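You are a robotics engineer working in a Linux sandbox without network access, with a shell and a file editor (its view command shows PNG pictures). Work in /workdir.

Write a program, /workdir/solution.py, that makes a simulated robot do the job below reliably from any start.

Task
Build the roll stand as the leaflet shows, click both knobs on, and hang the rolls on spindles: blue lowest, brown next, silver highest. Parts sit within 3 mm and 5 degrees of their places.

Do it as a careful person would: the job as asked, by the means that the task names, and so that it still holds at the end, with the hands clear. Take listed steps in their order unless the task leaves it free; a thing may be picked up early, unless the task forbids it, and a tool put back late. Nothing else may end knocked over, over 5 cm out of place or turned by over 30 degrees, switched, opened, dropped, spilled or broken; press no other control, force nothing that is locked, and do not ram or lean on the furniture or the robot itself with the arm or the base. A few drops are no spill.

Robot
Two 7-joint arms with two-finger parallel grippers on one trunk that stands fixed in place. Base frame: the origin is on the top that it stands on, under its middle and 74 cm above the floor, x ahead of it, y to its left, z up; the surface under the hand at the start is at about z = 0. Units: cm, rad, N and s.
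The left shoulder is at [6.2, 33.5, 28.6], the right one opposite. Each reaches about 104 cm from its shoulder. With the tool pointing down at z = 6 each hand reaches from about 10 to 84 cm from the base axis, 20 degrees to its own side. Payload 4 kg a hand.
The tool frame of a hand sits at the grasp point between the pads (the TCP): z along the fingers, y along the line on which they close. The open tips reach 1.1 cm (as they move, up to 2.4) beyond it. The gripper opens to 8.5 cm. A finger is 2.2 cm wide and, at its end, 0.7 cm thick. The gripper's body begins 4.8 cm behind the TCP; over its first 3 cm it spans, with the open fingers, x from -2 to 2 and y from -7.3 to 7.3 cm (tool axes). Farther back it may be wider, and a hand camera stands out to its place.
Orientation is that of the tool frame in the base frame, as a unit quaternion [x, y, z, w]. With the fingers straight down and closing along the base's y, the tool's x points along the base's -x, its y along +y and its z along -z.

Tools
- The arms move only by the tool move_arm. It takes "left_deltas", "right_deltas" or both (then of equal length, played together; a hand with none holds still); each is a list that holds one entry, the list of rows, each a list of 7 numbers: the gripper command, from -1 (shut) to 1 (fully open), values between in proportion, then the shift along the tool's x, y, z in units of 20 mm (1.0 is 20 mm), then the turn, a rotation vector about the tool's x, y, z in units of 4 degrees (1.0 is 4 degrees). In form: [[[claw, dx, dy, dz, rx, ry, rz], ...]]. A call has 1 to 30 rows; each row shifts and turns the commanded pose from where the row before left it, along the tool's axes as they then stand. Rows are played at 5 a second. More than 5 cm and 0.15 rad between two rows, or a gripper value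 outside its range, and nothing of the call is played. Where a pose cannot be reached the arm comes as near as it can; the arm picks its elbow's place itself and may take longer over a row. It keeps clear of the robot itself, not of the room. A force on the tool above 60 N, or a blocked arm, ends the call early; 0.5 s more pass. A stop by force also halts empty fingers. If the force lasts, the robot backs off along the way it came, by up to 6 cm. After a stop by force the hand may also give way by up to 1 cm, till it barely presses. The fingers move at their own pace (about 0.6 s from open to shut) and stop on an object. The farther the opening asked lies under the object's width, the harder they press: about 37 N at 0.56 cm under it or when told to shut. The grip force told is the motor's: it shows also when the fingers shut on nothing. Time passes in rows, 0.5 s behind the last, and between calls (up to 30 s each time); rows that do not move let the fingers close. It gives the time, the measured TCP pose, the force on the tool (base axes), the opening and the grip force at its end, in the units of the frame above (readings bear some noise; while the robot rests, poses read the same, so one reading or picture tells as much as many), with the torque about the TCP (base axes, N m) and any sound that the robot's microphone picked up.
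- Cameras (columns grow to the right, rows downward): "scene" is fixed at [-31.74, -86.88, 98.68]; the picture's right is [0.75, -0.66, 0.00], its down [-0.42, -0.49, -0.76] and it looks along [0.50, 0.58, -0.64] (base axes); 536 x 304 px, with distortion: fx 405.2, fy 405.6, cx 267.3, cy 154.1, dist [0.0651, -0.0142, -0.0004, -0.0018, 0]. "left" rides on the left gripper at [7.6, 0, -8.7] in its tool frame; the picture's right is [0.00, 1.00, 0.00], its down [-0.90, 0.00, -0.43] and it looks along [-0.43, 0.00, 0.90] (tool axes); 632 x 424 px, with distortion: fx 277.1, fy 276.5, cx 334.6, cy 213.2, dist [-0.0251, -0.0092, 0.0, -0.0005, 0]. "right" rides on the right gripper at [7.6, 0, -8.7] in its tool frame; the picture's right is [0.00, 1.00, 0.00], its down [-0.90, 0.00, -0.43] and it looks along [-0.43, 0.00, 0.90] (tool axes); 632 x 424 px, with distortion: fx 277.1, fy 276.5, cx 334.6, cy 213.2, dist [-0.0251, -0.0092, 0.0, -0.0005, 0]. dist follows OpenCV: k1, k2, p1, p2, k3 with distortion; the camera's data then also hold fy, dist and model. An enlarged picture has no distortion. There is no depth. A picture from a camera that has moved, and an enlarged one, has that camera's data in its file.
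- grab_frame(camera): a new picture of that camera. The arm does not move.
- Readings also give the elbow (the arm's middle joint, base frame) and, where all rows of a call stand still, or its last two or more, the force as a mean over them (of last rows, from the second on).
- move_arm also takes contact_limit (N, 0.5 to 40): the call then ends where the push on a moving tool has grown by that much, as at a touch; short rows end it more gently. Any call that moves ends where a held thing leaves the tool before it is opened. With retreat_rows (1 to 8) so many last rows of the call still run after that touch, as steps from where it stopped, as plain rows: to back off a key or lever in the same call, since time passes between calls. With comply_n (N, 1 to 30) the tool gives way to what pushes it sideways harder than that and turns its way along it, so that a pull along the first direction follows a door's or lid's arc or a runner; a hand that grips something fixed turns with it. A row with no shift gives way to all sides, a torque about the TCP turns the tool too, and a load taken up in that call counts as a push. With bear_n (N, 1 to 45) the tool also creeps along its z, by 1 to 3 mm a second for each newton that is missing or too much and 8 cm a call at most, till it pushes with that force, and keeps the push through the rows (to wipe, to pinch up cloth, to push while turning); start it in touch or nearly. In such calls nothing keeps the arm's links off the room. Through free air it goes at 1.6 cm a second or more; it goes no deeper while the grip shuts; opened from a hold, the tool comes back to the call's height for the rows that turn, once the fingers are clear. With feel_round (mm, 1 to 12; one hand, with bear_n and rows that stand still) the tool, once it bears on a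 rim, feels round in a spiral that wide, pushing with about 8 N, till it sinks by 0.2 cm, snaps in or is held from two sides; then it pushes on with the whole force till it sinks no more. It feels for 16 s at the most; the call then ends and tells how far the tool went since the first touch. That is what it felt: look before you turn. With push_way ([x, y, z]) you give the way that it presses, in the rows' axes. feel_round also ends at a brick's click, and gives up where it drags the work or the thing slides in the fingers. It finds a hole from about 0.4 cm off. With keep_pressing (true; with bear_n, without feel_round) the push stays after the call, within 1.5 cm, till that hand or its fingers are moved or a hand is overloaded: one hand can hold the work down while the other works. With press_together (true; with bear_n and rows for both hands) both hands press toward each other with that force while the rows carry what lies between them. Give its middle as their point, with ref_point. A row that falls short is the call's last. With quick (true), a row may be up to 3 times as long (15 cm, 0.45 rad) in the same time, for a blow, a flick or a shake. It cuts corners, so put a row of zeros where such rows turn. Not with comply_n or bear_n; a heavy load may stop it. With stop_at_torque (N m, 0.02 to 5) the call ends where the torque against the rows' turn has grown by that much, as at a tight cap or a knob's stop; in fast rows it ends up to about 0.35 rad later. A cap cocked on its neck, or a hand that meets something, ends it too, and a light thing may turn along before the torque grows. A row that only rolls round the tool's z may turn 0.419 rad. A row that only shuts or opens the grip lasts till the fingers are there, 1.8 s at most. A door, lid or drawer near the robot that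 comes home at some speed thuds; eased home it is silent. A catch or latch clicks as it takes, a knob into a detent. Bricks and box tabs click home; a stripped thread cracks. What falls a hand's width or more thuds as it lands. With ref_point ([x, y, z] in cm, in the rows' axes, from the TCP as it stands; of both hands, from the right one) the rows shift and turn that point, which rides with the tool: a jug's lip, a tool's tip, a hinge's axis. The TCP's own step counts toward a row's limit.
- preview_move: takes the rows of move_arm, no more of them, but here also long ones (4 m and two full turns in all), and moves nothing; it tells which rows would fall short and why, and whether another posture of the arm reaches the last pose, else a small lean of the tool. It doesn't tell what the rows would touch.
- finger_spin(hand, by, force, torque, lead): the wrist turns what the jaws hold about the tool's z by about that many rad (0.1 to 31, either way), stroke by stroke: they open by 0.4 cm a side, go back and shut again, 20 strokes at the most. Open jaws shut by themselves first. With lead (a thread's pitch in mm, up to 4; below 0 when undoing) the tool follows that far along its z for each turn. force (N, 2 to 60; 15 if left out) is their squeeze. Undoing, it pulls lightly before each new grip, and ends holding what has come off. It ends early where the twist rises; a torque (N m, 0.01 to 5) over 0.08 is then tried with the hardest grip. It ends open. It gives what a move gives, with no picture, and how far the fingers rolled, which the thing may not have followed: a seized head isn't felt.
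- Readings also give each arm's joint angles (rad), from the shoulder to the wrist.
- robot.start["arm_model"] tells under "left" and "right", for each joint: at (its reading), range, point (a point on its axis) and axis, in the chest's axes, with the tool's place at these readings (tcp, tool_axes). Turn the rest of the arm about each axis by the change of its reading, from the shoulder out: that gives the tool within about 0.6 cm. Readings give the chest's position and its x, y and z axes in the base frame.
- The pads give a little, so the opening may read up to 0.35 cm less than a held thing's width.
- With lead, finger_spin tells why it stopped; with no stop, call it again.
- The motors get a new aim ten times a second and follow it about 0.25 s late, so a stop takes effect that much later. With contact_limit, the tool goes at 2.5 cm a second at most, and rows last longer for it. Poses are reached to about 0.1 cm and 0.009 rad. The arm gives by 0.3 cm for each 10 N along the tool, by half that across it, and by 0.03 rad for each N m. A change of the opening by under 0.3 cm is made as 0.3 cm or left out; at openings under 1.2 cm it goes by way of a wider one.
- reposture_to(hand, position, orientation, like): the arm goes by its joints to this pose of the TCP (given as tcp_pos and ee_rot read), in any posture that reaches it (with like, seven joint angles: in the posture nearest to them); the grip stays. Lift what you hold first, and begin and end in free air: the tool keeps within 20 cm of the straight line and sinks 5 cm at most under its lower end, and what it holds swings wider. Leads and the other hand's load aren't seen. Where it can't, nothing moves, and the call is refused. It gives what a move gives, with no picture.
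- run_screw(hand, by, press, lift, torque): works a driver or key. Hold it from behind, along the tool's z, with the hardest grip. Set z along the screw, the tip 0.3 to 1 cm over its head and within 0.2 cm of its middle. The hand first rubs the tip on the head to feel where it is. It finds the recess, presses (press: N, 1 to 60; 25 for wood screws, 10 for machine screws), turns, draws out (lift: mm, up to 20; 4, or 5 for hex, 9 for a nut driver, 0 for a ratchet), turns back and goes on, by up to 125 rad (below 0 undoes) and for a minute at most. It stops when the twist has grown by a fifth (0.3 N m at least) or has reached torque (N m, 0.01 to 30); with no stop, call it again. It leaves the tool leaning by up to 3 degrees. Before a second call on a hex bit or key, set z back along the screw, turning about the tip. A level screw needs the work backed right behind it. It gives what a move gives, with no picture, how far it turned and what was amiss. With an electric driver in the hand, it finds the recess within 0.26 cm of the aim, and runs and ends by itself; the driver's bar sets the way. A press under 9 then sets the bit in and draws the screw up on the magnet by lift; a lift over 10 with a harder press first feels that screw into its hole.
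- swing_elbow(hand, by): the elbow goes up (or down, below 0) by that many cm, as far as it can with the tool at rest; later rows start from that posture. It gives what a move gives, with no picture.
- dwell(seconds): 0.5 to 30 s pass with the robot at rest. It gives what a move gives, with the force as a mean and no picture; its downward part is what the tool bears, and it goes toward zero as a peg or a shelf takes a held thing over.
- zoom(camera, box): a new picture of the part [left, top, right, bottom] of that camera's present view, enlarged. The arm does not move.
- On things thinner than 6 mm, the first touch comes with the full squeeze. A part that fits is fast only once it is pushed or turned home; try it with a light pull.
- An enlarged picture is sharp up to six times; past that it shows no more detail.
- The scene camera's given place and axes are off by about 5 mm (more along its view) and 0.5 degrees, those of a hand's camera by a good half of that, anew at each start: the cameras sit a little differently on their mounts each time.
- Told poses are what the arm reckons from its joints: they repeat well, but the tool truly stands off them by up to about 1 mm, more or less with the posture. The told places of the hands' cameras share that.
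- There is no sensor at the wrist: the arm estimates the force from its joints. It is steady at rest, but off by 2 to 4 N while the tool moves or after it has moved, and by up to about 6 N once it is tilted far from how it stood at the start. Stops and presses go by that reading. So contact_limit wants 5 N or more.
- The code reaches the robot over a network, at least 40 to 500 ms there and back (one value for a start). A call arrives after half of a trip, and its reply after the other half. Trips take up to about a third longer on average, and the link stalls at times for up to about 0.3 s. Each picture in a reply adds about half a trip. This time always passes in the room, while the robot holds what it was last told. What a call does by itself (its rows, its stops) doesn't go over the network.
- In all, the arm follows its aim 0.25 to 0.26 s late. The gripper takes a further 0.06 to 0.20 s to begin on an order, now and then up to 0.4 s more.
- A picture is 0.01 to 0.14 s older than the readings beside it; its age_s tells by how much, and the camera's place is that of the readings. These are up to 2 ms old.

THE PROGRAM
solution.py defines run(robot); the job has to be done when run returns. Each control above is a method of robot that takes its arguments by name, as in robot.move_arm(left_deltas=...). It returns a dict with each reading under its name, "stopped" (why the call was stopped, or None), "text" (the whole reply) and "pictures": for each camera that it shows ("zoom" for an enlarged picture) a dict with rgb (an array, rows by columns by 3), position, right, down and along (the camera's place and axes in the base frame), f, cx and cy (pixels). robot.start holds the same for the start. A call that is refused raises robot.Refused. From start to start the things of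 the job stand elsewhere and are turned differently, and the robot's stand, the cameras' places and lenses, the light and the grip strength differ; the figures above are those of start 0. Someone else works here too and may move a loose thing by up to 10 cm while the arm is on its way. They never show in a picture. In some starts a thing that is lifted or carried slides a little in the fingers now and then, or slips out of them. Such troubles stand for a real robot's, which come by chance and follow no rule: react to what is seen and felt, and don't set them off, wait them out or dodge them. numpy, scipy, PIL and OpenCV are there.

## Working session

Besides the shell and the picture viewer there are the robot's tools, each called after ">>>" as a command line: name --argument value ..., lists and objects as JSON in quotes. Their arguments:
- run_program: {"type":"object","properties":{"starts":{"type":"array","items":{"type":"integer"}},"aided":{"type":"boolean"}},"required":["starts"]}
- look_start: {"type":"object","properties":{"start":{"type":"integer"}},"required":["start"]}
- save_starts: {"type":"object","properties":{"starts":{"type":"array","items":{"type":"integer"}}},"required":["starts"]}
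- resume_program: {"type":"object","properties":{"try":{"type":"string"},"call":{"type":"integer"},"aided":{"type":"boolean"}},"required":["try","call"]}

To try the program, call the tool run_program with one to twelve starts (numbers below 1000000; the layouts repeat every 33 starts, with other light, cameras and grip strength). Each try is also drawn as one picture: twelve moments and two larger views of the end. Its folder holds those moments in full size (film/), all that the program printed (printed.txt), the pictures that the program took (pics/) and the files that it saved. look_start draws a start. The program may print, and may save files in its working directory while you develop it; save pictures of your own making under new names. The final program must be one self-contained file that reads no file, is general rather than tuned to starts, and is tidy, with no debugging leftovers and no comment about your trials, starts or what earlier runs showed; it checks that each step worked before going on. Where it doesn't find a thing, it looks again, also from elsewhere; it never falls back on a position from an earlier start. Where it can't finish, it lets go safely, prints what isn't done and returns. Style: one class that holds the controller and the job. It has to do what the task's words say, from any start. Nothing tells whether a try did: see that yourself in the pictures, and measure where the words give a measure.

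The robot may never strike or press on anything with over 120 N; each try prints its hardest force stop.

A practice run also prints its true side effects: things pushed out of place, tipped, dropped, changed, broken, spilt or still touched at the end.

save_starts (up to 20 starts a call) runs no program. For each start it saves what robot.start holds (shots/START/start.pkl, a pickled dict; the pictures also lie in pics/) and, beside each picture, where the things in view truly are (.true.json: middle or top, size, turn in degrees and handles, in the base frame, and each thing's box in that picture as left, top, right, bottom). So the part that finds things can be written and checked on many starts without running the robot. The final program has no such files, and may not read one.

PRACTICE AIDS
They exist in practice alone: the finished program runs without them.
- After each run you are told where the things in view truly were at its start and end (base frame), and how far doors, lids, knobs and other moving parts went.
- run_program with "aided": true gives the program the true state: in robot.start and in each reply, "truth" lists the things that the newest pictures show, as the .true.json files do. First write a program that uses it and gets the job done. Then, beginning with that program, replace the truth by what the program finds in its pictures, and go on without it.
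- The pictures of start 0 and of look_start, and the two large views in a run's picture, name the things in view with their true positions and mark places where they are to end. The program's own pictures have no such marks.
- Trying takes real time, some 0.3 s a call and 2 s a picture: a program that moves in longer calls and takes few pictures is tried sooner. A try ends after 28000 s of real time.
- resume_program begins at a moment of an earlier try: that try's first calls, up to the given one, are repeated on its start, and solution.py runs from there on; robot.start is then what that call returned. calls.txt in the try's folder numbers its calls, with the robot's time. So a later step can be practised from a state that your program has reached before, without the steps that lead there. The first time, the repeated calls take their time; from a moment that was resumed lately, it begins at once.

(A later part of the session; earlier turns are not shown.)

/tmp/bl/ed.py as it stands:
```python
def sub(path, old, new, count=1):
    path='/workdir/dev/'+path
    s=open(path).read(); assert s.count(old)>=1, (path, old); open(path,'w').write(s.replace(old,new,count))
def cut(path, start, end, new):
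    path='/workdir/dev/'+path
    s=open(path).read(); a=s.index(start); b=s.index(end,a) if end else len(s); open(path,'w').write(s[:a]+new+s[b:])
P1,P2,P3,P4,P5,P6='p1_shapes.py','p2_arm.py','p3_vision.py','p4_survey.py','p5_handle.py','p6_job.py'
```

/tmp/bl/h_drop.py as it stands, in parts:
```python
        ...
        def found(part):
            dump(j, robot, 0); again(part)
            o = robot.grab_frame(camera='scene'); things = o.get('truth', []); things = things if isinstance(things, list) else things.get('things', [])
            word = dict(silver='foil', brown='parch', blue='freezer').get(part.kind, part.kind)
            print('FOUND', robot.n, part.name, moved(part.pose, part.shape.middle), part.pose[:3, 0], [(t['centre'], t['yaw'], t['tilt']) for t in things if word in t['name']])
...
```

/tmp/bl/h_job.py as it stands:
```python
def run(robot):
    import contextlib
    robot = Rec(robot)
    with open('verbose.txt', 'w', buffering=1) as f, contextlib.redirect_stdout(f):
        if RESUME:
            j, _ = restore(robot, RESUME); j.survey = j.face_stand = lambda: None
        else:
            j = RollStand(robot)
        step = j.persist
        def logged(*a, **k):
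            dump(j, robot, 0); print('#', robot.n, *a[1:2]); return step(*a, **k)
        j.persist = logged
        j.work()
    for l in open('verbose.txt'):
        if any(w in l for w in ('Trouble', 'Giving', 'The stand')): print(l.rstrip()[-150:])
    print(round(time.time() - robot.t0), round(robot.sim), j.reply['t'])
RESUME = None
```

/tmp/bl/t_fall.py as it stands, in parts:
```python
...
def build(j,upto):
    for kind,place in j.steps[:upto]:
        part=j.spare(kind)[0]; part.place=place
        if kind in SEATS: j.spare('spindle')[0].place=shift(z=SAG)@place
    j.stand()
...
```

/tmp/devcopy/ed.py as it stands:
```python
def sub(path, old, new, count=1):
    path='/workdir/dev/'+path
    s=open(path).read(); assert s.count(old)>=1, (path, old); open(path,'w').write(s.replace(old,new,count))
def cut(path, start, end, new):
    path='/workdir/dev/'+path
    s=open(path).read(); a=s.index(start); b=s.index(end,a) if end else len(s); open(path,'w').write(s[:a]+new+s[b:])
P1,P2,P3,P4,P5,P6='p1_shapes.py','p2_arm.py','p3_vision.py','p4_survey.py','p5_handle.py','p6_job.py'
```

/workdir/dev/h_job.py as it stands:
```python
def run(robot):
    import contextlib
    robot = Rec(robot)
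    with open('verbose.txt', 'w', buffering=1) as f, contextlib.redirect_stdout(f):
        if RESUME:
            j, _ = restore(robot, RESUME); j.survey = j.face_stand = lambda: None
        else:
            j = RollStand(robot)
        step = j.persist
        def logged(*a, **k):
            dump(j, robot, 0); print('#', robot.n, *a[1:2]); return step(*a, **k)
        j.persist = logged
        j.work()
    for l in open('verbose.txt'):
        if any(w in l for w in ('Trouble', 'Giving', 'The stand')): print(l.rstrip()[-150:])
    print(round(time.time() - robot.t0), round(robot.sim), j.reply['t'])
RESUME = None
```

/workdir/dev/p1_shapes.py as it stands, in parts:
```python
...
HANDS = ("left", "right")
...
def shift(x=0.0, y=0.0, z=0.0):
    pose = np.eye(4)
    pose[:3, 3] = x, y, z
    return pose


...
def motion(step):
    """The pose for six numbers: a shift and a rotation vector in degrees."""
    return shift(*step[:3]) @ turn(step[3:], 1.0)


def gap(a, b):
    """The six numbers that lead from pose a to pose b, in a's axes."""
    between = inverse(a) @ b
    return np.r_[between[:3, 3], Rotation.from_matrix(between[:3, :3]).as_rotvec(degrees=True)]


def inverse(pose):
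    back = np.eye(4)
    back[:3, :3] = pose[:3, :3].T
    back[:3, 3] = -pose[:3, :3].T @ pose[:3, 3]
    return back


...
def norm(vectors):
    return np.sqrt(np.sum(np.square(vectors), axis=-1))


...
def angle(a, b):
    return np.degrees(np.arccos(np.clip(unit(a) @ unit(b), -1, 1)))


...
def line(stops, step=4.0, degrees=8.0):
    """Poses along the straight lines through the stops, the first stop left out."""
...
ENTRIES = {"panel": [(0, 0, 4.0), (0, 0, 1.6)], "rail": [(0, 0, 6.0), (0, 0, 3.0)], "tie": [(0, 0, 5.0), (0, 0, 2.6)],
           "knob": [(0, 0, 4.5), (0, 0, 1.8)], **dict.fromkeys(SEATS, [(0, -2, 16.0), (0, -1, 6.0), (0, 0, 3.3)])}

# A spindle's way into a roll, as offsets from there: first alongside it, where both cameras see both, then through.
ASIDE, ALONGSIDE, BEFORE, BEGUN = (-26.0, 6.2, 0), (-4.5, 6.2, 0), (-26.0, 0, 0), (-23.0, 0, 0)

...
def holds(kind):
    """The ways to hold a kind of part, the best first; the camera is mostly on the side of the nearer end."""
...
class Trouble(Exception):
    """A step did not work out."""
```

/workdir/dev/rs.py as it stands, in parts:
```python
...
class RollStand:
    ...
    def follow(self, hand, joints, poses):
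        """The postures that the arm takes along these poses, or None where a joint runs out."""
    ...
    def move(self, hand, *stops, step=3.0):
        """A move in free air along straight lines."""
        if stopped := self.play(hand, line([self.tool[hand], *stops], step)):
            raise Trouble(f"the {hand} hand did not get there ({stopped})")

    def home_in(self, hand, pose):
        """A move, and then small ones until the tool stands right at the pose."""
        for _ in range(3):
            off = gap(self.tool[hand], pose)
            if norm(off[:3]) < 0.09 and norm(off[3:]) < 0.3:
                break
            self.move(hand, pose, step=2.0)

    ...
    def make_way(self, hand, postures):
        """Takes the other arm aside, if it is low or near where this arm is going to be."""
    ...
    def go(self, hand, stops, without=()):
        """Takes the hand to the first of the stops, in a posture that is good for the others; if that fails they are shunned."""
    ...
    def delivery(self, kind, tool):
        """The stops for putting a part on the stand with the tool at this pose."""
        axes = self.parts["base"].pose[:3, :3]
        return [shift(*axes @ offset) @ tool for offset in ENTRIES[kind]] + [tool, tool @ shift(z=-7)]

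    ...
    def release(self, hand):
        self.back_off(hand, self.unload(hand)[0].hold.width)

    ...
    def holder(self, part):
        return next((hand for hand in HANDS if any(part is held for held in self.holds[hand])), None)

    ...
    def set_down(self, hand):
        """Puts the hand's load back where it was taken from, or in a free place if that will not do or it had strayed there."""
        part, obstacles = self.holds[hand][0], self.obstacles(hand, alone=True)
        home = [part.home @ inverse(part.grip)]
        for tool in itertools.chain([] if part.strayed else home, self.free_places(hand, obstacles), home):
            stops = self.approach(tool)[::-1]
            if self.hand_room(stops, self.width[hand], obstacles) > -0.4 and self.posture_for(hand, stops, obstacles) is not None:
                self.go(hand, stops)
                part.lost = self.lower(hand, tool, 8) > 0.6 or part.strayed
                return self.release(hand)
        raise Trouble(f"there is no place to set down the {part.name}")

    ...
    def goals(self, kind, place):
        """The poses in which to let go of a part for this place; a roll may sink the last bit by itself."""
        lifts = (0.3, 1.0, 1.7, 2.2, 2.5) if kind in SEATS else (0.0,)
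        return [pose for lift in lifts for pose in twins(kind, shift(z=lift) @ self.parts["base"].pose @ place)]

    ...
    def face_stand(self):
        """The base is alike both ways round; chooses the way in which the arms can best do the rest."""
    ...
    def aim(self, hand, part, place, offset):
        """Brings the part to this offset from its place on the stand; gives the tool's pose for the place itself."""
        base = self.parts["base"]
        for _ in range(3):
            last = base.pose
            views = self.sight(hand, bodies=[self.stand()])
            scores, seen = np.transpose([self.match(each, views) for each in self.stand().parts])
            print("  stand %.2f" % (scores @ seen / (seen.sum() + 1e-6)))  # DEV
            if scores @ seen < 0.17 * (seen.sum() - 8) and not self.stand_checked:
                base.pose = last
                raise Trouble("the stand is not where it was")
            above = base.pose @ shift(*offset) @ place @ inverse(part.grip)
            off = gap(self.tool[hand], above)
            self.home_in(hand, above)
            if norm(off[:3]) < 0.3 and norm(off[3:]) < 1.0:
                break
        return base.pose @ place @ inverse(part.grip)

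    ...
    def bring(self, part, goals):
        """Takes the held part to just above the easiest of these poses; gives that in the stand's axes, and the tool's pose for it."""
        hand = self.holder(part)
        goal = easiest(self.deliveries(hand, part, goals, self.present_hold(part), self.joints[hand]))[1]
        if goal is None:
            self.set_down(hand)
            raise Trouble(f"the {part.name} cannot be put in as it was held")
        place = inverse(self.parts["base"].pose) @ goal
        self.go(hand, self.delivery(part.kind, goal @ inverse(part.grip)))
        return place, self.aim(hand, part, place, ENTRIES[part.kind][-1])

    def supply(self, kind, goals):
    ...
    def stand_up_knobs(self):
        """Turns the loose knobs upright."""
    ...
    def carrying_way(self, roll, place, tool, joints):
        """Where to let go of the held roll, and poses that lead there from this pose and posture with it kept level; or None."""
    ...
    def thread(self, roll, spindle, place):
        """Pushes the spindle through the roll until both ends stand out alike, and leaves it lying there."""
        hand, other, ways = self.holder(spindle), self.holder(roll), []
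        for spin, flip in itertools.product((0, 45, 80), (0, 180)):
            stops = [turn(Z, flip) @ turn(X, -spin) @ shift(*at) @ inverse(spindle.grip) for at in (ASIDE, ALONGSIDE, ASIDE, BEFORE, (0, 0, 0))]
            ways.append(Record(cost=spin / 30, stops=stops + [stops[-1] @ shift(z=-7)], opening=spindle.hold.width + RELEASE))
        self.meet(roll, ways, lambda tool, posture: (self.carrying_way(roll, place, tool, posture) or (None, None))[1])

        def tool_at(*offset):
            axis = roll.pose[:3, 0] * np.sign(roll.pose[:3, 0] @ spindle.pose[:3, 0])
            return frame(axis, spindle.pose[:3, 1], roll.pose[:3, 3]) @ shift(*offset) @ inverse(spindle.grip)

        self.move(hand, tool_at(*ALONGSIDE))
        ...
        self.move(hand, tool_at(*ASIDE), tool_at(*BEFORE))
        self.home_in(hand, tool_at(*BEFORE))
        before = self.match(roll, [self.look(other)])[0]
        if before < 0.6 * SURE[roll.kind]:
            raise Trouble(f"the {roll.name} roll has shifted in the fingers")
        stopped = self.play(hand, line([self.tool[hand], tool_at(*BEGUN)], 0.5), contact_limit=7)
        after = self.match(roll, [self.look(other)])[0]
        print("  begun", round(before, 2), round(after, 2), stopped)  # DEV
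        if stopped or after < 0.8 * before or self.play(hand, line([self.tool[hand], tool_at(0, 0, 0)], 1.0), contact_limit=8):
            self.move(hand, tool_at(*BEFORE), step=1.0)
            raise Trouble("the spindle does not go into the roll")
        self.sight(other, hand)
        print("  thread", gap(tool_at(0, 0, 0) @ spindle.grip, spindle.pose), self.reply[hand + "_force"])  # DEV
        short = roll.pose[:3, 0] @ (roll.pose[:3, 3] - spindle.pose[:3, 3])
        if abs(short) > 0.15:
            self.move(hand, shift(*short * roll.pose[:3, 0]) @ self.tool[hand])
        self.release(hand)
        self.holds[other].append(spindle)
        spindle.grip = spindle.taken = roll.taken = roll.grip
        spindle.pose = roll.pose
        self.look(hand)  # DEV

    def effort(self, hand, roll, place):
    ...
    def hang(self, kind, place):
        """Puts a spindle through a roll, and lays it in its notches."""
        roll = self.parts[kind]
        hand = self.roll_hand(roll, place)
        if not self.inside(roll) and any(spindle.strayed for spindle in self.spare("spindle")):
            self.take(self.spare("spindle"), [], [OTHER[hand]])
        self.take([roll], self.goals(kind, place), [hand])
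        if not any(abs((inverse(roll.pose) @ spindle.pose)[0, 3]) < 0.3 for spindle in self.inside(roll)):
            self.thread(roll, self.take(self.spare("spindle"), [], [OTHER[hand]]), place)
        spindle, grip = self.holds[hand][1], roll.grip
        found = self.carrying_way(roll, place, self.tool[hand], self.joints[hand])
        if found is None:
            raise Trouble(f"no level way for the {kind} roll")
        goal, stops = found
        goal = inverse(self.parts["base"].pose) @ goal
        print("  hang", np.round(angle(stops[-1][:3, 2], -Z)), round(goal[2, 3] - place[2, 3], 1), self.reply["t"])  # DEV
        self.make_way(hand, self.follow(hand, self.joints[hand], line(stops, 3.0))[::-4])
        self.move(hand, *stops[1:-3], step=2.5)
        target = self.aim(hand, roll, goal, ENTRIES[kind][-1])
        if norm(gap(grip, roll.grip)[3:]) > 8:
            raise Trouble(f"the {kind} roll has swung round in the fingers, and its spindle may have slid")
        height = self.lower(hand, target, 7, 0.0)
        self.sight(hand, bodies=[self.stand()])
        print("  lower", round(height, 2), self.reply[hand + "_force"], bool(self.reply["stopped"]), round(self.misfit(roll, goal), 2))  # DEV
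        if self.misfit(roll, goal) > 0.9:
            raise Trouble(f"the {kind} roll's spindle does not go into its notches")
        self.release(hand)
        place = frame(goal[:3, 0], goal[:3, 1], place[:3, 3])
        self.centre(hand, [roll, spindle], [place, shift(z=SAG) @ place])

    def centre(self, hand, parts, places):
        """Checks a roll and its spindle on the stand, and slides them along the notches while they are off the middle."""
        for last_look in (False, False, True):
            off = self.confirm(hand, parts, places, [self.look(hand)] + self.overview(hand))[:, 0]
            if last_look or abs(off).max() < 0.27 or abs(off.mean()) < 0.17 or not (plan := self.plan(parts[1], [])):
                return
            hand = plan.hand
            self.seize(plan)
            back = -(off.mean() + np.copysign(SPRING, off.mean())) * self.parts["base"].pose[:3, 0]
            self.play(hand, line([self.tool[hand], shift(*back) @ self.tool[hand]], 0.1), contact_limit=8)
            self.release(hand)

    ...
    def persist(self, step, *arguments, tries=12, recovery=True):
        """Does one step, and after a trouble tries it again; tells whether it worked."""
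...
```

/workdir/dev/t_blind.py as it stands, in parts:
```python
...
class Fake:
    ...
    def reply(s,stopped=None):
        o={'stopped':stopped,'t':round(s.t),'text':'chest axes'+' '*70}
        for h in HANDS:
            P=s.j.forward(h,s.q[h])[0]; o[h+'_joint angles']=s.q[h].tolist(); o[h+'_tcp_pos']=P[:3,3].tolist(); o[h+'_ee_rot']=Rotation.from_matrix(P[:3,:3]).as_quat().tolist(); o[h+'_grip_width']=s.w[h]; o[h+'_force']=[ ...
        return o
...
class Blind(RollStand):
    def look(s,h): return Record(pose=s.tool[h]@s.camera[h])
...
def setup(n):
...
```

View /workdir/pics/m1.png

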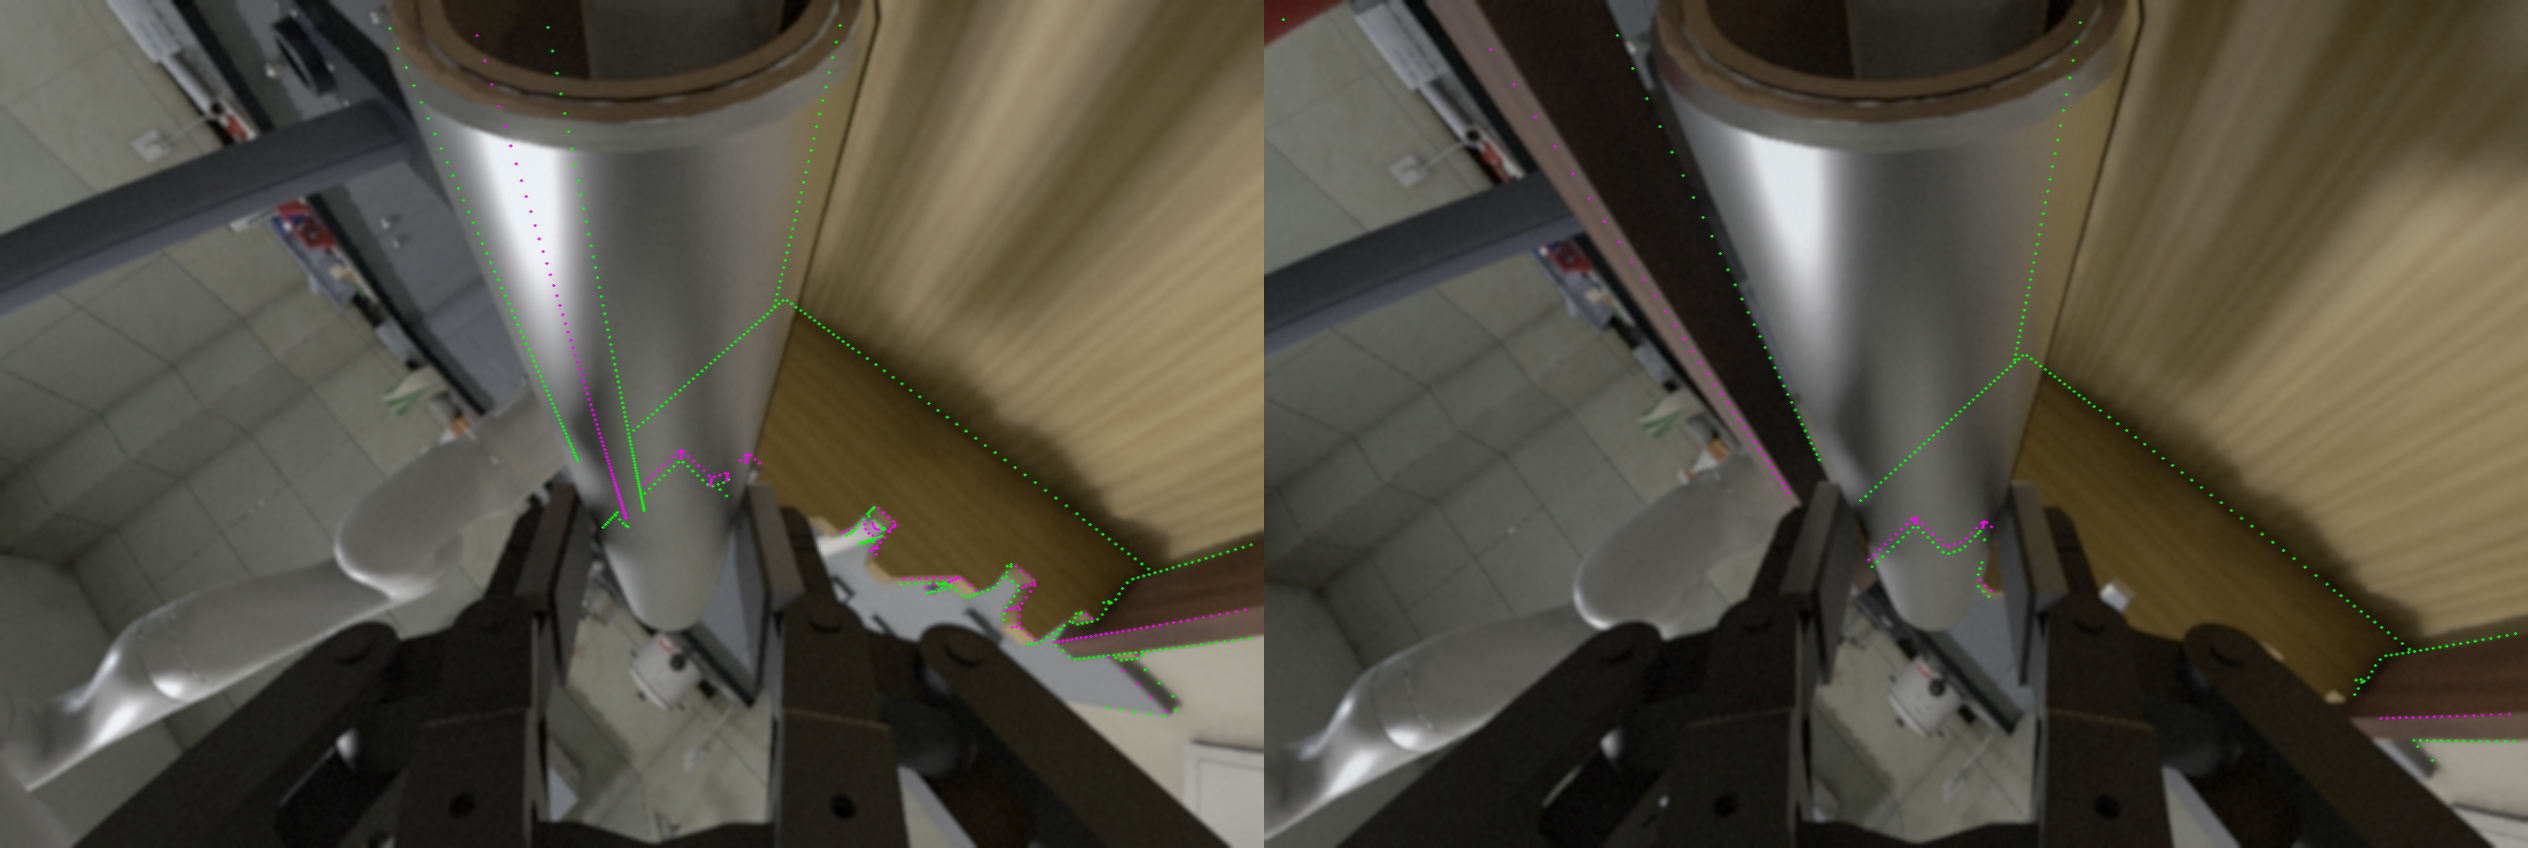

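```bash
cd /workdir/dev; python3 - <<'EOF'
from ed import *
sub(P1,'''# A spindle's way into a roll, as offsets from there: first alongside it, where both cameras see both, then through.
ASIDE, ALONGSIDE, BEFORE, BEGUN = (-26.0, 6.2, 0), (-4.5, 6.2, 0), (-26.0, 0, 0), (-23.0, 0, 0)''',
'''# A spindle's way into a roll, as offsets from there: first alongside it, where both cameras see both, then through.
ASIDE, ALONGSIDE, BEFORE, BEGUN, THROUGH = (-26.0, 6.2, 0), (-4.5, 6.2, 0), (-26.0, 0, 0), (-23.0, 0, 0), (0.12, 0, 0)''')
sub(P6,'(ASIDE, ALONGSIDE, ASIDE, BEFORE, (0, 0, 0))','(ASIDE, ALONGSIDE, ASIDE, BEFORE, THROUGH)')
sub(P6,'line([self.tool[hand], tool_at(0, 0, 0)], 1.0)','line([self.tool[hand], tool_at(*THROUGH)], 1.0)')
cut(P6,'''        print("  thread", gap(''','''        self.release(hand)
        self.holds[other].append''','''        print("  thread", gap(tool_at(*THROUGH) @ spindle.grip, spindle.pose), self.reply[hand + "_force"])  # DEV
        short = gap(spindle.pose, tool_at(*THROUGH) @ spindle.grip)[0]
        if abs(short) > 0.15:
            self.move(hand, spindle.pose @ shift(short) @ inverse(spindle.grip))
''')
sub(P6,'''        spindle.pose = roll.pose
        self.look(hand)  # DEV
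''','''        spindle.pose = roll.pose
''')
sub(P6,'abs(off).max() < 0.27 or abs(off.mean()) < 0.17','abs(off).max() < 0.18 or abs(off.mean()) < 0.11')
sub(P6,'''        for _ in range(3):
            last = base.pose
''','''        for least in (0.17, 0.1, 0.1):
            last = base.pose
''')
sub(P6,'if scores @ seen < 0.17 * (seen.sum() - 8)','if scores @ seen < least * (seen.sum() - 8)')
sub(P6,'''        place = inverse(self.parts["base"].pose) @ goal
        self.go(hand, self.delivery(part.kind, goal @ inverse(part.grip)))
        return place, self.aim(hand, part, place, ENTRIES[part.kind][-1])
''','''        stops = self.delivery(part.kind, goal @ inverse(part.grip))
        self.go(hand, stops)
        return self.come_in(part, goal, stops)

    def come_in(self, part, goal, stops):
        """Goes on from the first of these stops to the last one before the goal; gives the same as bring."""
        hand, place = self.holder(part), inverse(self.parts["base"].pose) @ goal
        self.move(hand, *stops[1:-3], step=2.5)
        return place, self.aim(hand, part, place, ENTRIES[part.kind][-1])
''')
cut(P6,'''        found = self.carrying_way(roll, place, self.tool[hand], self.joints[hand])
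        if found is None:''','''        if norm(gap(grip, roll.grip)[3:]) > 8:''','''        if found := self.carrying_way(roll, place, self.tool[hand], self.joints[hand]):
            self.make_way(hand, self.follow(hand, self.joints[hand], line(found[1], 3.0))[::-4])
        goal, target = self.come_in(roll, *found) if found else self.bring(roll, self.goals(kind, place))
        print("  hang", np.round(angle(target[:3, 2], -Z)), round(goal[2, 3] - place[2, 3], 1), bool(found), self.reply["t"])  # DEV
''')
EOF
cat > t_again.py <<'EOF'
"""Kinematic dry run: a trouble while hanging a roll, and the step tried again."""
from t_fall import *
def again(a):
    k,n=a; out=io.StringIO(); t=time.time()
    with contextlib.redirect_stdout(out):
        try:
            r,j=setup(n); j.look_inside=lambda *a:None; j.find=lambda *a:1.0; j.locate=lambda *a:1.0
            j.stand_up_knobs(); j.face_stand(); build(j,k); aim=j.aim; first=[1]
            def once(*a):
                if first: first.pop(); raise Trouble('injected')
                return aim(*a)
            j.aim=once; tilt=[0]; move=r.move_arm
            def watch(**kw):
                for h in HANDS:
                    if h+'_deltas' in kw and j.holds[h][1:]:
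                        P=j.tool[h]
                        for row in kw[h+'_deltas'][0]:
                            P=P@motion(np.array(row[1:])*[2,2,2,4,4,4]); tilt[0]=max(tilt[0],abs(90-angle((P@j.holds[h][1].grip)[:3,0],Z)))
                return move(**kw)
            r.move_arm=watch
            res=j.persist(j.hang,*j.steps[k],tries=4),round(tilt[0],1)
        except Exception: res=traceback.format_exc()[-700:]
    L=out.getvalue().splitlines()
    return f"{k} {n} {res} t={r.t:.0f} cpu={time.time()-t:.0f} | "+' ; '.join(' '.join(l.split()) for l in L if l.startswith(('Trouble','  hang')))
if __name__=='__main__':
    with Pool(2) as p:
        for s in p.imap(again,[(int(w),int(n)) for w in sys.argv[1].split(',') for n in sys.argv[2:]]): print(s,flush=True)
EOF
cd ..; python3 build.py dev/h_job.py; cd dev; OMP_NUM_THREADS=1 timeout 560 python3 t_again.py 6,8 12 3 15 16 20
```

```text
6 12 (True, np.float64(0.4)) t=119 cpu=72 | Trouble: injected. ; hang 63.0 0.3 True 108
6 3 (True, np.float64(0.3)) t=138 cpu=93 | Trouble: injected. ; hang 54.0 0.3 True 126
6 15 (True, np.float64(0.3)) t=131 cpu=102 | Trouble: injected. ; hang 70.0 0.3 True 114
6 16 (True, np.float64(0.4)) t=125 cpu=97 | Trouble: injected. ; hang 54.0 0.3 True 114
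6 20 (True, np.float64(0.6)) t=118 cpu=85 | Trouble: injected. ; hang 55.0 0.3 True 107
8 12 (True, np.float64(0.1)) t=109 cpu=87 | Trouble: injected. ; hang 20.0 2.5 True 98
8 3 (True, np.float64(0.1)) t=178 cpu=98 | Trouble: injected. ; hang 20.0 2.5 True 165
8 15 (True, np.float64(0.1)) t=120 cpu=101 | Trouble: injected. ; hang 20.0 2.5 True 110
8 16 (True, np.float64(0.1)) t=117 cpu=91 | Trouble: injected. ; hang 20.0 2.5 True 106
8 20 (True, np.float64(0.2)) t=173 cpu=98 | Trouble: injected. ; hang 20.0 2.5 True 159
```

```bash
cd /workdir && ls && wc -l dev/p*.py solution.py && tail -30 solution.py && cat build.py && cat meas.py
```

```text
build.py
dev
dev_bak1
dev_bak2
dev_bak3
dev_bak4
dev_bak5
dev_bak6
dev_bak7
dev_bak8
ends.txt
meas.py
mont.py
pics
runs
shots
solution.py
start0
tab.py
tab2.py
   686 dev/p1_shapes.py
   437 dev/p2_arm.py
   283 dev/p3_vision.py
   157 dev/p4_survey.py
   377 dev/p5_handle.py
   450 dev/p6_job.py
  2455 solution.py
  4845 total
    j.look = f; sight = j.sight
    def g(hand, *a, **k):
        r = sight(hand, *a, **k); compare(j); return r
    j.sight = g
def compare(j):
    things = j.truth if isinstance(j.truth, list) else j.truth.get('things', [])
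    for p in j.holds['left'] + j.holds['right']:
        word = dict(silver='foil', brown='parch', blue='freezer').get(p.kind, p.kind)
        for t in things:
            if word in t['name'] and norm(np.array(t['centre']) - p.pose[:3, 3]) < 4:
                rise = t['foot_top_z'][1] - t['foot_top_z'][0] - t['size'][1]
                print('    T', p.kind, p.pose[:3, 3] - t['centre'], 'rise %.2f est %.2f' % (rise, p.pose[2, 0] * t['size'][0]))

def run(robot):
    import contextlib
    robot = Rec(robot)
    with open('verbose.txt', 'w', buffering=1) as f, contextlib.redirect_stdout(f):
        if RESUME:
            j, _ = restore(robot, RESUME); j.survey = j.face_stand = lambda: None
        else:
            j = RollStand(robot)
        step = j.persist
        def logged(*a, **k):
            dump(j, robot, 0); print('#', robot.n, *a[1:2]); return step(*a, **k)
        j.persist = logged
        j.work()
    for l in open('verbose.txt'):
        if any(w in l for w in ('Trouble', 'Giving', 'The stand')): print(l.rstrip()[-150:])
    print(round(time.time() - robot.t0), round(robot.sim), j.reply['t'])
RESUME = None
import sys,glob
src=''.join(open(f).read() for f in sorted(glob.glob('/workdir/dev/p[0-9]_*.py')))
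open('/workdir/dev/rs.py','w').write(src)
if len(sys.argv)>1:
    src+='\n\n'+open('/workdir/dev/rec.py').read()+'\n'+open(sys.argv[1]).read()
open('/workdir/solution.py','w').write(src)
"""Offsets of the true end places from the nominal ones. Lines: start | base x y yaw | kind x y z yaw; ..."""
import sys, numpy as np
NOM={'p':[(-11.3,0,8.9),(11.3,0,8.9)],'r':[(0,-9.2,4.65)],'t':[(0,9.3,15.1)],'k':[(-11.3,9.3,16.62),(11.3,9.3,16.62)],
     's':[(0,5.5,10.25),(0,0,8.25),(0,-5.5,6.25)],'F':[(0,5.5,9.72)],'B':[(0,0,7.72)],'U':[(0,-5.5,5.72)]}
for line in sys.stdin:
    if not line.strip(): continue
    n,b,rest=line.split('|'); bx,by,yaw=map(float,b.split())
    items=[(w[0],np.array(list(map(float,w[1:])))) for w in map(str.split,rest.split(';'))]
    P={k:v for k,v in items}
    pp=[v for k,v in items if k=='p']; d=pp[1][:2]-pp[0][:2]; a=np.arctan2(d[1],d[0])
    ex=np.array([np.cos(a),np.sin(a)]); ey=np.array([-ex[1],ex[0]])
    if (P['t'][:2]-[bx,by])@ey<0: ex,ey=-ex,-ey
    out=[];worst=0;wy=0
    for k,v in items:
        q=np.array([(v[:2]-[bx,by])@ex,(v[:2]-[bx,by])@ey,v[2]]); o=min((q-np.array(c) for c in NOM[k]),key=np.linalg.norm)
        dy=0 if k=='k' else abs((v[3]-yaw+45)%90-45); wy=max(wy,dy)
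        worst=max(worst,np.linalg.norm(o)); out.append(f'{k}{np.linalg.norm(o)*10:.1f}')
    print(n.strip(),f'worst {worst*10:.1f} mm, {wy:.0f} deg |',' '.join(out))
```

>>> run_program --starts '[270,278,287,292]'

```text
start 270: the program ran to its end; ended at 2407 s after 856 calls; force stops 0; side effects: none; picture: runs/029_start270/film.png
truly, at the start (base frame, cm): roll stand base middle [28.6, 21.6, 1.0], turned -6.0 degrees; stepped end panel middle [43.9, 56.7, 8.9], turned -90.0 degrees; stepped end panel middle [48.6, 56.7, 8.9], turned -90.0 degrees; roll spindle middle [28.7, -12.0, 2.6], turned -90.0 degrees; small freezer bag roll middle [31.5, 48.3, 3.7], turned -88.0 degrees; roll spindle middle [33.5, -12.0, 2.6], turned -90.0 degrees; small parchment roll middle [38.7, 56.6, 3.9], turned -90.0 degrees; roll spindle middle [38.3, -12.0, 2.6], turned -90.0 degrees; notched rail middle [48.8, -12.0, 2.5], turned -90.0 degrees; tie bar middle [43.6, -12.0, 2.3], turned -90.0 degrees; stud knob middle [15.2, -14.4, 1.1], turned -178.0 degrees; stud knob middle [7.4, -17.1, 1.1], turned -9.0 degrees; grey draining board middle [36.0, -12.0, 1.2], turned -90.0 degrees; grey draining board middle [35.4, 56.6, 1.8], turned -90.0 degrees; roll stand leaflet middle [63.0, 20.8, 13.3], turned -90.0 degrees
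truly, at the end (base frame, cm): roll stand base middle [28.6, 21.6, 1.0], turned -6.0 degrees; stepped end panel middle [39.9, 20.3, 8.9], turned -96.0 degrees; stepped end panel middle [17.4, 22.9, 8.9], turned -96.0 degrees; roll spindle middle [52.7, -30.9, 1.3], turned -18.0 degrees; small freezer bag roll middle [16.0, -7.3, 2.0], turned 90.0 degrees; roll spindle middle [28.4, 21.6, 8.3], turned -6.0 degrees; small parchment roll middle [28.5, 21.6, 7.7], turned -7.0 degrees; roll spindle middle [28.1, 16.2, 10.3], turned 174.0 degrees; small foil roll middle [28.0, 16.1, 9.7], turned -6.0 degrees; notched rail middle [29.6, 30.8, 4.7], turned 174.0 degrees; tie bar middle [27.6, 12.4, 15.1], turned -6.0 degrees; stud knob middle [38.9, 11.0, 16.6], turned 176.0 degrees; stud knob middle [16.3, 13.6, 16.6], turned -18.0 degrees; grey draining board middle [36.0, -12.0, 1.2], turned -90.0 degrees
  (0.33 4.51 29.0)Trouble: the left hand has no proper hold on the blue (4.51).
  (0.33 4.48 23.7)Trouble: the left hand has no proper hold on the blue (4.48).
Trouble: the blue does not sit in its place.
Trouble: the spindle 2 is nowhere to be seen.
Trouble: no hand could take the spindle 2 where it lay.
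Trouble: the spindle 2 is nowhere to be seen.
Trouble: the spindle 2 is nowhere to be seen.
Trouble: the spindle 2 is nowhere to be seen.
Trouble: the spindle 2 is nowhere to be seen.
Trouble: the spindle 2 is nowhere to be seen.
Trouble: the spindle 2 is nowhere to be seen.
Trouble: neither hand gets a good hold on the blue.
Giving up: the blue could not be put in its place. Not in place: blue.
5300 4238 2406.7

start 278: the program ran to its end; ended at 892 s after 493 calls; force stops 0; side effects: none; picture: runs/029_start278/film.png
truly, at the start (base frame, cm): roll stand base middle [36.6, 19.7, 1.0], turned -6.0 degrees; stepped end panel middle [41.4, 53.2, 8.9], turned -99.0 degrees; stepped end panel middle [46.0, 52.4, 8.9], turned -99.0 degrees; roll spindle middle [28.7, -12.0, 2.6], turned -90.0 degrees; small freezer bag roll middle [29.0, 55.1, 3.8], turned -99.0 degrees; roll spindle middle [33.5, -12.0, 2.6], turned -90.0 degrees; small parchment roll middle [36.3, 54.0, 3.9], turned -99.0 degrees; roll spindle middle [38.3, -12.0, 2.6], turned -90.0 degrees; small foil roll middle [12.4, 54.3, 2.3], turned -63.0 degrees; notched rail middle [48.8, -12.0, 2.5], turned -90.0 degrees; tie bar middle [43.6, -12.0, 2.3], turned -90.0 degrees; stud knob middle [18.9, -18.0, 1.0], turned -85.0 degrees; stud knob middle [23.4, -11.3, 2.1], turned -111.0 degrees; grey draining board middle [36.0, -12.0, 1.2], turned -90.0 degrees; grey draining board middle [33.0, 54.5, 1.8], turned -99.0 degrees; roll stand leaflet middle [62.5, 21.5, 13.3], turned -90.0 degrees
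truly, at the end (base frame, cm): roll stand base middle [36.6, 19.7, 1.0], turned -6.0 degrees; stepped end panel middle [47.9, 18.6, 8.9], turned -96.0 degrees; stepped end panel middle [25.4, 20.8, 8.9], turned -96.0 degrees; roll spindle middle [37.0, 25.1, 6.3], turned -6.0 degrees; small freezer bag roll middle [37.1, 25.2, 5.7], turned -6.0 degrees; roll spindle middle [36.4, 19.7, 8.3], turned 174.0 degrees; small parchment roll middle [36.5, 19.7, 7.7], turned 174.0 degrees; roll spindle middle [36.2, 14.3, 10.3], turned -6.0 degrees; small foil roll middle [36.1, 14.4, 9.7], turned -6.0 degrees; notched rail middle [37.6, 28.9, 4.7], turned 174.0 degrees; tie bar middle [35.7, 10.4, 15.1], turned -6.0 degrees; stud knob middle [46.9, 9.2, 16.6], turned -79.0 degrees; stud knob middle [24.4, 11.5, 16.6], turned -120.0 degrees; roll stand leaflet middle [62.5, 21.5, 13.3], turned -90.0 degrees; grey draining board middle [33.0, 54.5, 1.8], turned -99.0 degrees; grey draining board middle [36.0, -12.0, 1.2], turned -90.0 degrees
Trouble: the right hand has no proper hold on the knob 1 (0.0).
Trouble: the spindle does not go into the roll.
The stand is built and the three rolls hang on it.
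2168 1946 892.3

start 287: the program ran to its end; ended at 779 s after 419 calls; force stops 0; side effects: none; picture: runs/029_start287/film.png
truly, at the start (base frame, cm): roll stand base middle [27.4, -1.8, 1.0], turned -4.0 degrees; stepped end panel middle [41.0, 35.7, 8.9], turned -80.0 degrees; stepped end panel middle [45.6, 36.6, 8.9], turned -80.0 degrees; roll spindle middle [28.7, -32.0, 2.6], turned -90.0 degrees; small freezer bag roll middle [28.7, 33.4, 3.8], turned -80.0 degrees; roll spindle middle [33.5, -32.0, 2.6], turned -90.0 degrees; small parchment roll middle [35.9, 34.8, 3.9], turned -80.0 degrees; roll spindle middle [38.3, -32.0, 2.6], turned -90.0 degrees; small foil roll middle [16.8, 12.2, 1.7], turned 10.0 degrees; notched rail middle [48.8, -32.0, 2.5], turned -90.0 degrees; tie bar middle [43.6, -32.0, 2.3], turned -90.0 degrees; grey draining board middle [36.0, -32.0, 1.2], turned -90.0 degrees; roll stand leaflet middle [63.1, -3.2, 13.3], turned -90.0 degrees; grey draining board middle [32.7, 34.2, 1.8], turned -80.0 degrees
truly, at the end (base frame, cm): roll stand base middle [27.4, -1.8, 1.0], turned -4.0 degrees; stepped end panel middle [16.1, -1.0, 8.9], turned -94.0 degrees; stepped end panel middle [38.6, -2.6, 8.9], turned -94.0 degrees; roll spindle middle [27.1, -7.3, 10.3], turned -4.0 degrees; small freezer bag roll middle [28.0, 3.7, 5.7], turned 176.0 degrees; roll spindle middle [27.8, 3.7, 6.3], turned 176.0 degrees; small parchment roll middle [27.6, -2.0, 7.7], turned 176.0 degrees; roll spindle middle [27.4, -1.9, 8.3], turned -4.0 degrees; small foil roll middle [27.0, -7.2, 9.7], turned -4.0 degrees; notched rail middle [28.0, 7.4, 4.7], turned -4.0 degrees; tie bar middle [26.8, -11.1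, 15.1], turned -4.0 degrees; stud knob middle [15.5, -10.4, 16.6], turned 26.0 degrees; stud knob middle [38.0, -12.0, 16.6], turned -47.0 degrees; grey draining board middle [36.0, -32.0, 1.2], turned -90.0 degrees; roll stand leaflet middle [63.1, -3.2, 13.3], turned -90.0 degrees; grey draining board middle [32.7, 34.2, 1.8], turned -80.0 degrees
The stand is built and the three rolls hang on it.
1895 1685 778.8

start 292: the program ran to its end; ended at 893 s after 453 calls; force stops 0; side effects: none; picture: runs/029_start292/film.png
truly, at the start (base frame, cm): roll stand base middle [29.7, 22.8, 1.0], turned -102.0 degrees; stepped end panel middle [44.5, 55.0, 8.9], turned -90.0 degrees; stepped end panel middle [49.2, 55.0, 8.9], turned -90.0 degrees; roll spindle middle [27.8, -11.3, 2.6], turned -87.0 degrees; small freezer bag roll middle [32.0, 55.0, 3.8], turned -90.0 degrees; roll spindle middle [32.6, -11.1, 2.6], turned -87.0 degrees; small parchment roll middle [39.3, 55.0, 3.9], turned -90.0 degrees; roll spindle middle [37.4, -10.8, 2.6], turned -87.0 degrees; notched rail middle [47.9, -10.3, 2.5], turned -87.0 degrees; tie bar middle [42.7, -10.5, 2.3], turned -87.0 degrees; stud knob middle [21.5, 4.8, 1.0], turned 1.0 degrees; stud knob middle [6.2, -11.3, 1.1], turned 141.0 degrees; roll stand leaflet middle [62.8, 22.5, 13.3], turned -89.0 degrees; grey draining board middle [35.1, -10.9, 1.2], turned -87.0 degrees; grey draining board middle [36.0, 55.0, 1.8], turned -90.0 degrees
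truly, at the end (base frame, cm): roll stand base middle [29.7, 22.8, 1.0], turned -102.0 degrees; stepped end panel middle [31.9, 33.9, 8.9], turned 168.0 degrees; stepped end panel middle [27.4, 11.8, 8.9], turned 169.0 degrees; roll spindle middle [35.0, 21.7, 6.3], turned -101.0 degrees; small freezer bag roll middle [35.2, 21.8, 5.7], turned -101.0 degrees; roll spindle middle [29.7, 23.1, 8.3], turned -101.0 degrees; small parchment roll middle [29.7, 23.0, 7.7], turned -102.0 degrees; roll spindle middle [24.2, 24.0, 10.3], turned -101.0 degrees; small foil roll middle [24.2, 24.0, 9.7], turned -101.0 degrees; notched rail middle [38.7, 21.0, 4.7], turned -101.0 degrees; tie bar middle [20.5, 24.7, 15.1], turned -101.0 degrees; stud knob middle [18.2, 13.6, 16.6], turned -34.0 degrees; stud knob middle [22.7, 35.8, 16.6], turned 120.0 degrees; roll stand leaflet middle [62.8, 22.5, 13.3], turned -89.0 degrees; grey draining board middle [36.0, 55.0, 1.8], turned -90.0 degrees; grey draining board middle [35.1, -10.9, 1.2], turned -87.0 degrees
The stand is built and the three rolls hang on it.
2227 1962 893.0
```

```bash
cd /workdir && cat >> ends.txt <<'EOF'
029_start278|36.6 19.7 -6|p 47.9 18.6 8.9 -96;p 25.4 20.8 8.9 -96;s 37.0 25.1 6.3 -6;U 37.1 25.2 5.7 -6;s 36.4 19.7 8.3 174;B 36.5 19.7 7.7 174;s 36.2 14.3 10.3 -6;F 36.1 14.4 9.7 -6;r 37.6 28.9 4.7 174;t 35.7 10.4 15.1 -6;k 46.9 9.2 16.6 0;k 24.4 11.5 16.6 0
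029_start287|27.4 -1.8 -4|p 16.1 -1.0 8.9 -94;p 38.6 -2.6 8.9 -94;s 27.1 -7.3 10.3 -4;U 28.0 3.7 5.7 176;s 27.8 3.7 6.3 176;B 27.6 -2.0 7.7 176;s 27.4 -1.9 8.3 -4;F 27.0 -7.2 9.7 -4;r 28.0 7.4 4.7 -4;t 26.8 -11.1 15.1 -4;k 15.5 -10.4 16.6 0;k 38.0 -12.0 16.6 0
029_start292|29.7 22.8 -102|p 31.9 33.9 8.9 168;p 27.4 11.8 8.9 169;s 35.0 21.7 6.3 -101;U 35.2 21.8 5.7 -101;s 29.7 23.1 8.3 -101;B 29.7 23.0 7.7 -102;s 24.2 24.0 10.3 -101;F 24.2 24.0 9.7 -101;r 38.7 21.0 4.7 -101;t 20.5 24.7 15.1 -101;k 18.2 13.6 16.6 0;k 22.7 35.8 16.6 0
EOF
grep ^029 ends.txt | python3 meas.py; grep -n "Trouble\|^#" runs/029_start270/verbose.txt | cut -c1-160
```

```text
029_start278 worst 2.1 mm, 0 deg | p0.5 p0.5 s1.6 U0.5 s2.1 B1.0 s1.6 F1.8 r1.2 t0.4 k1.5 k0.7
029_start287 worst 2.8 mm, 0 deg | p0.3 p0.7 s1.0 U2.1 s0.5 B2.8 s1.1 F0.9 r0.8 t0.6 k1.3 k1.2
029_start292 worst 3.0 mm, 1 deg | p0.6 p0.9 s1.0 U1.5 s3.0 B2.0 s1.6 F1.5 r0.6 t1.0 k1.3 k1.6
1:# 0
25:# 42 panel
39:# 65 panel
51:# 88 panel
63:# 108 rail
75:# 135 tie
87:# 161 knob
97:# 202 knob
107:# 244 silver
136:# 325 brown
158:# 385 blue
161:  (0.33 4.51 29.0)Trouble: the left hand has no proper hold on the blue (4.51).
167:  (0.33 4.48 23.7)Trouble: the left hand has no proper hold on the blue (4.48).
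194:Trouble: the blue does not sit in its place.
200:Trouble: the spindle 2 is nowhere to be seen.
206:Trouble: no hand could take the spindle 2 where it lay.
210:Trouble: the spindle 2 is nowhere to be seen.
214:Trouble: the spindle 2 is nowhere to be seen.
218:Trouble: the spindle 2 is nowhere to be seen.
222:Trouble: the spindle 2 is nowhere to be seen.
226:Trouble: the spindle 2 is nowhere to be seen.
230:Trouble: the spindle 2 is nowhere to be seen.
246:Trouble: neither hand gets a good hold on the blue.
```

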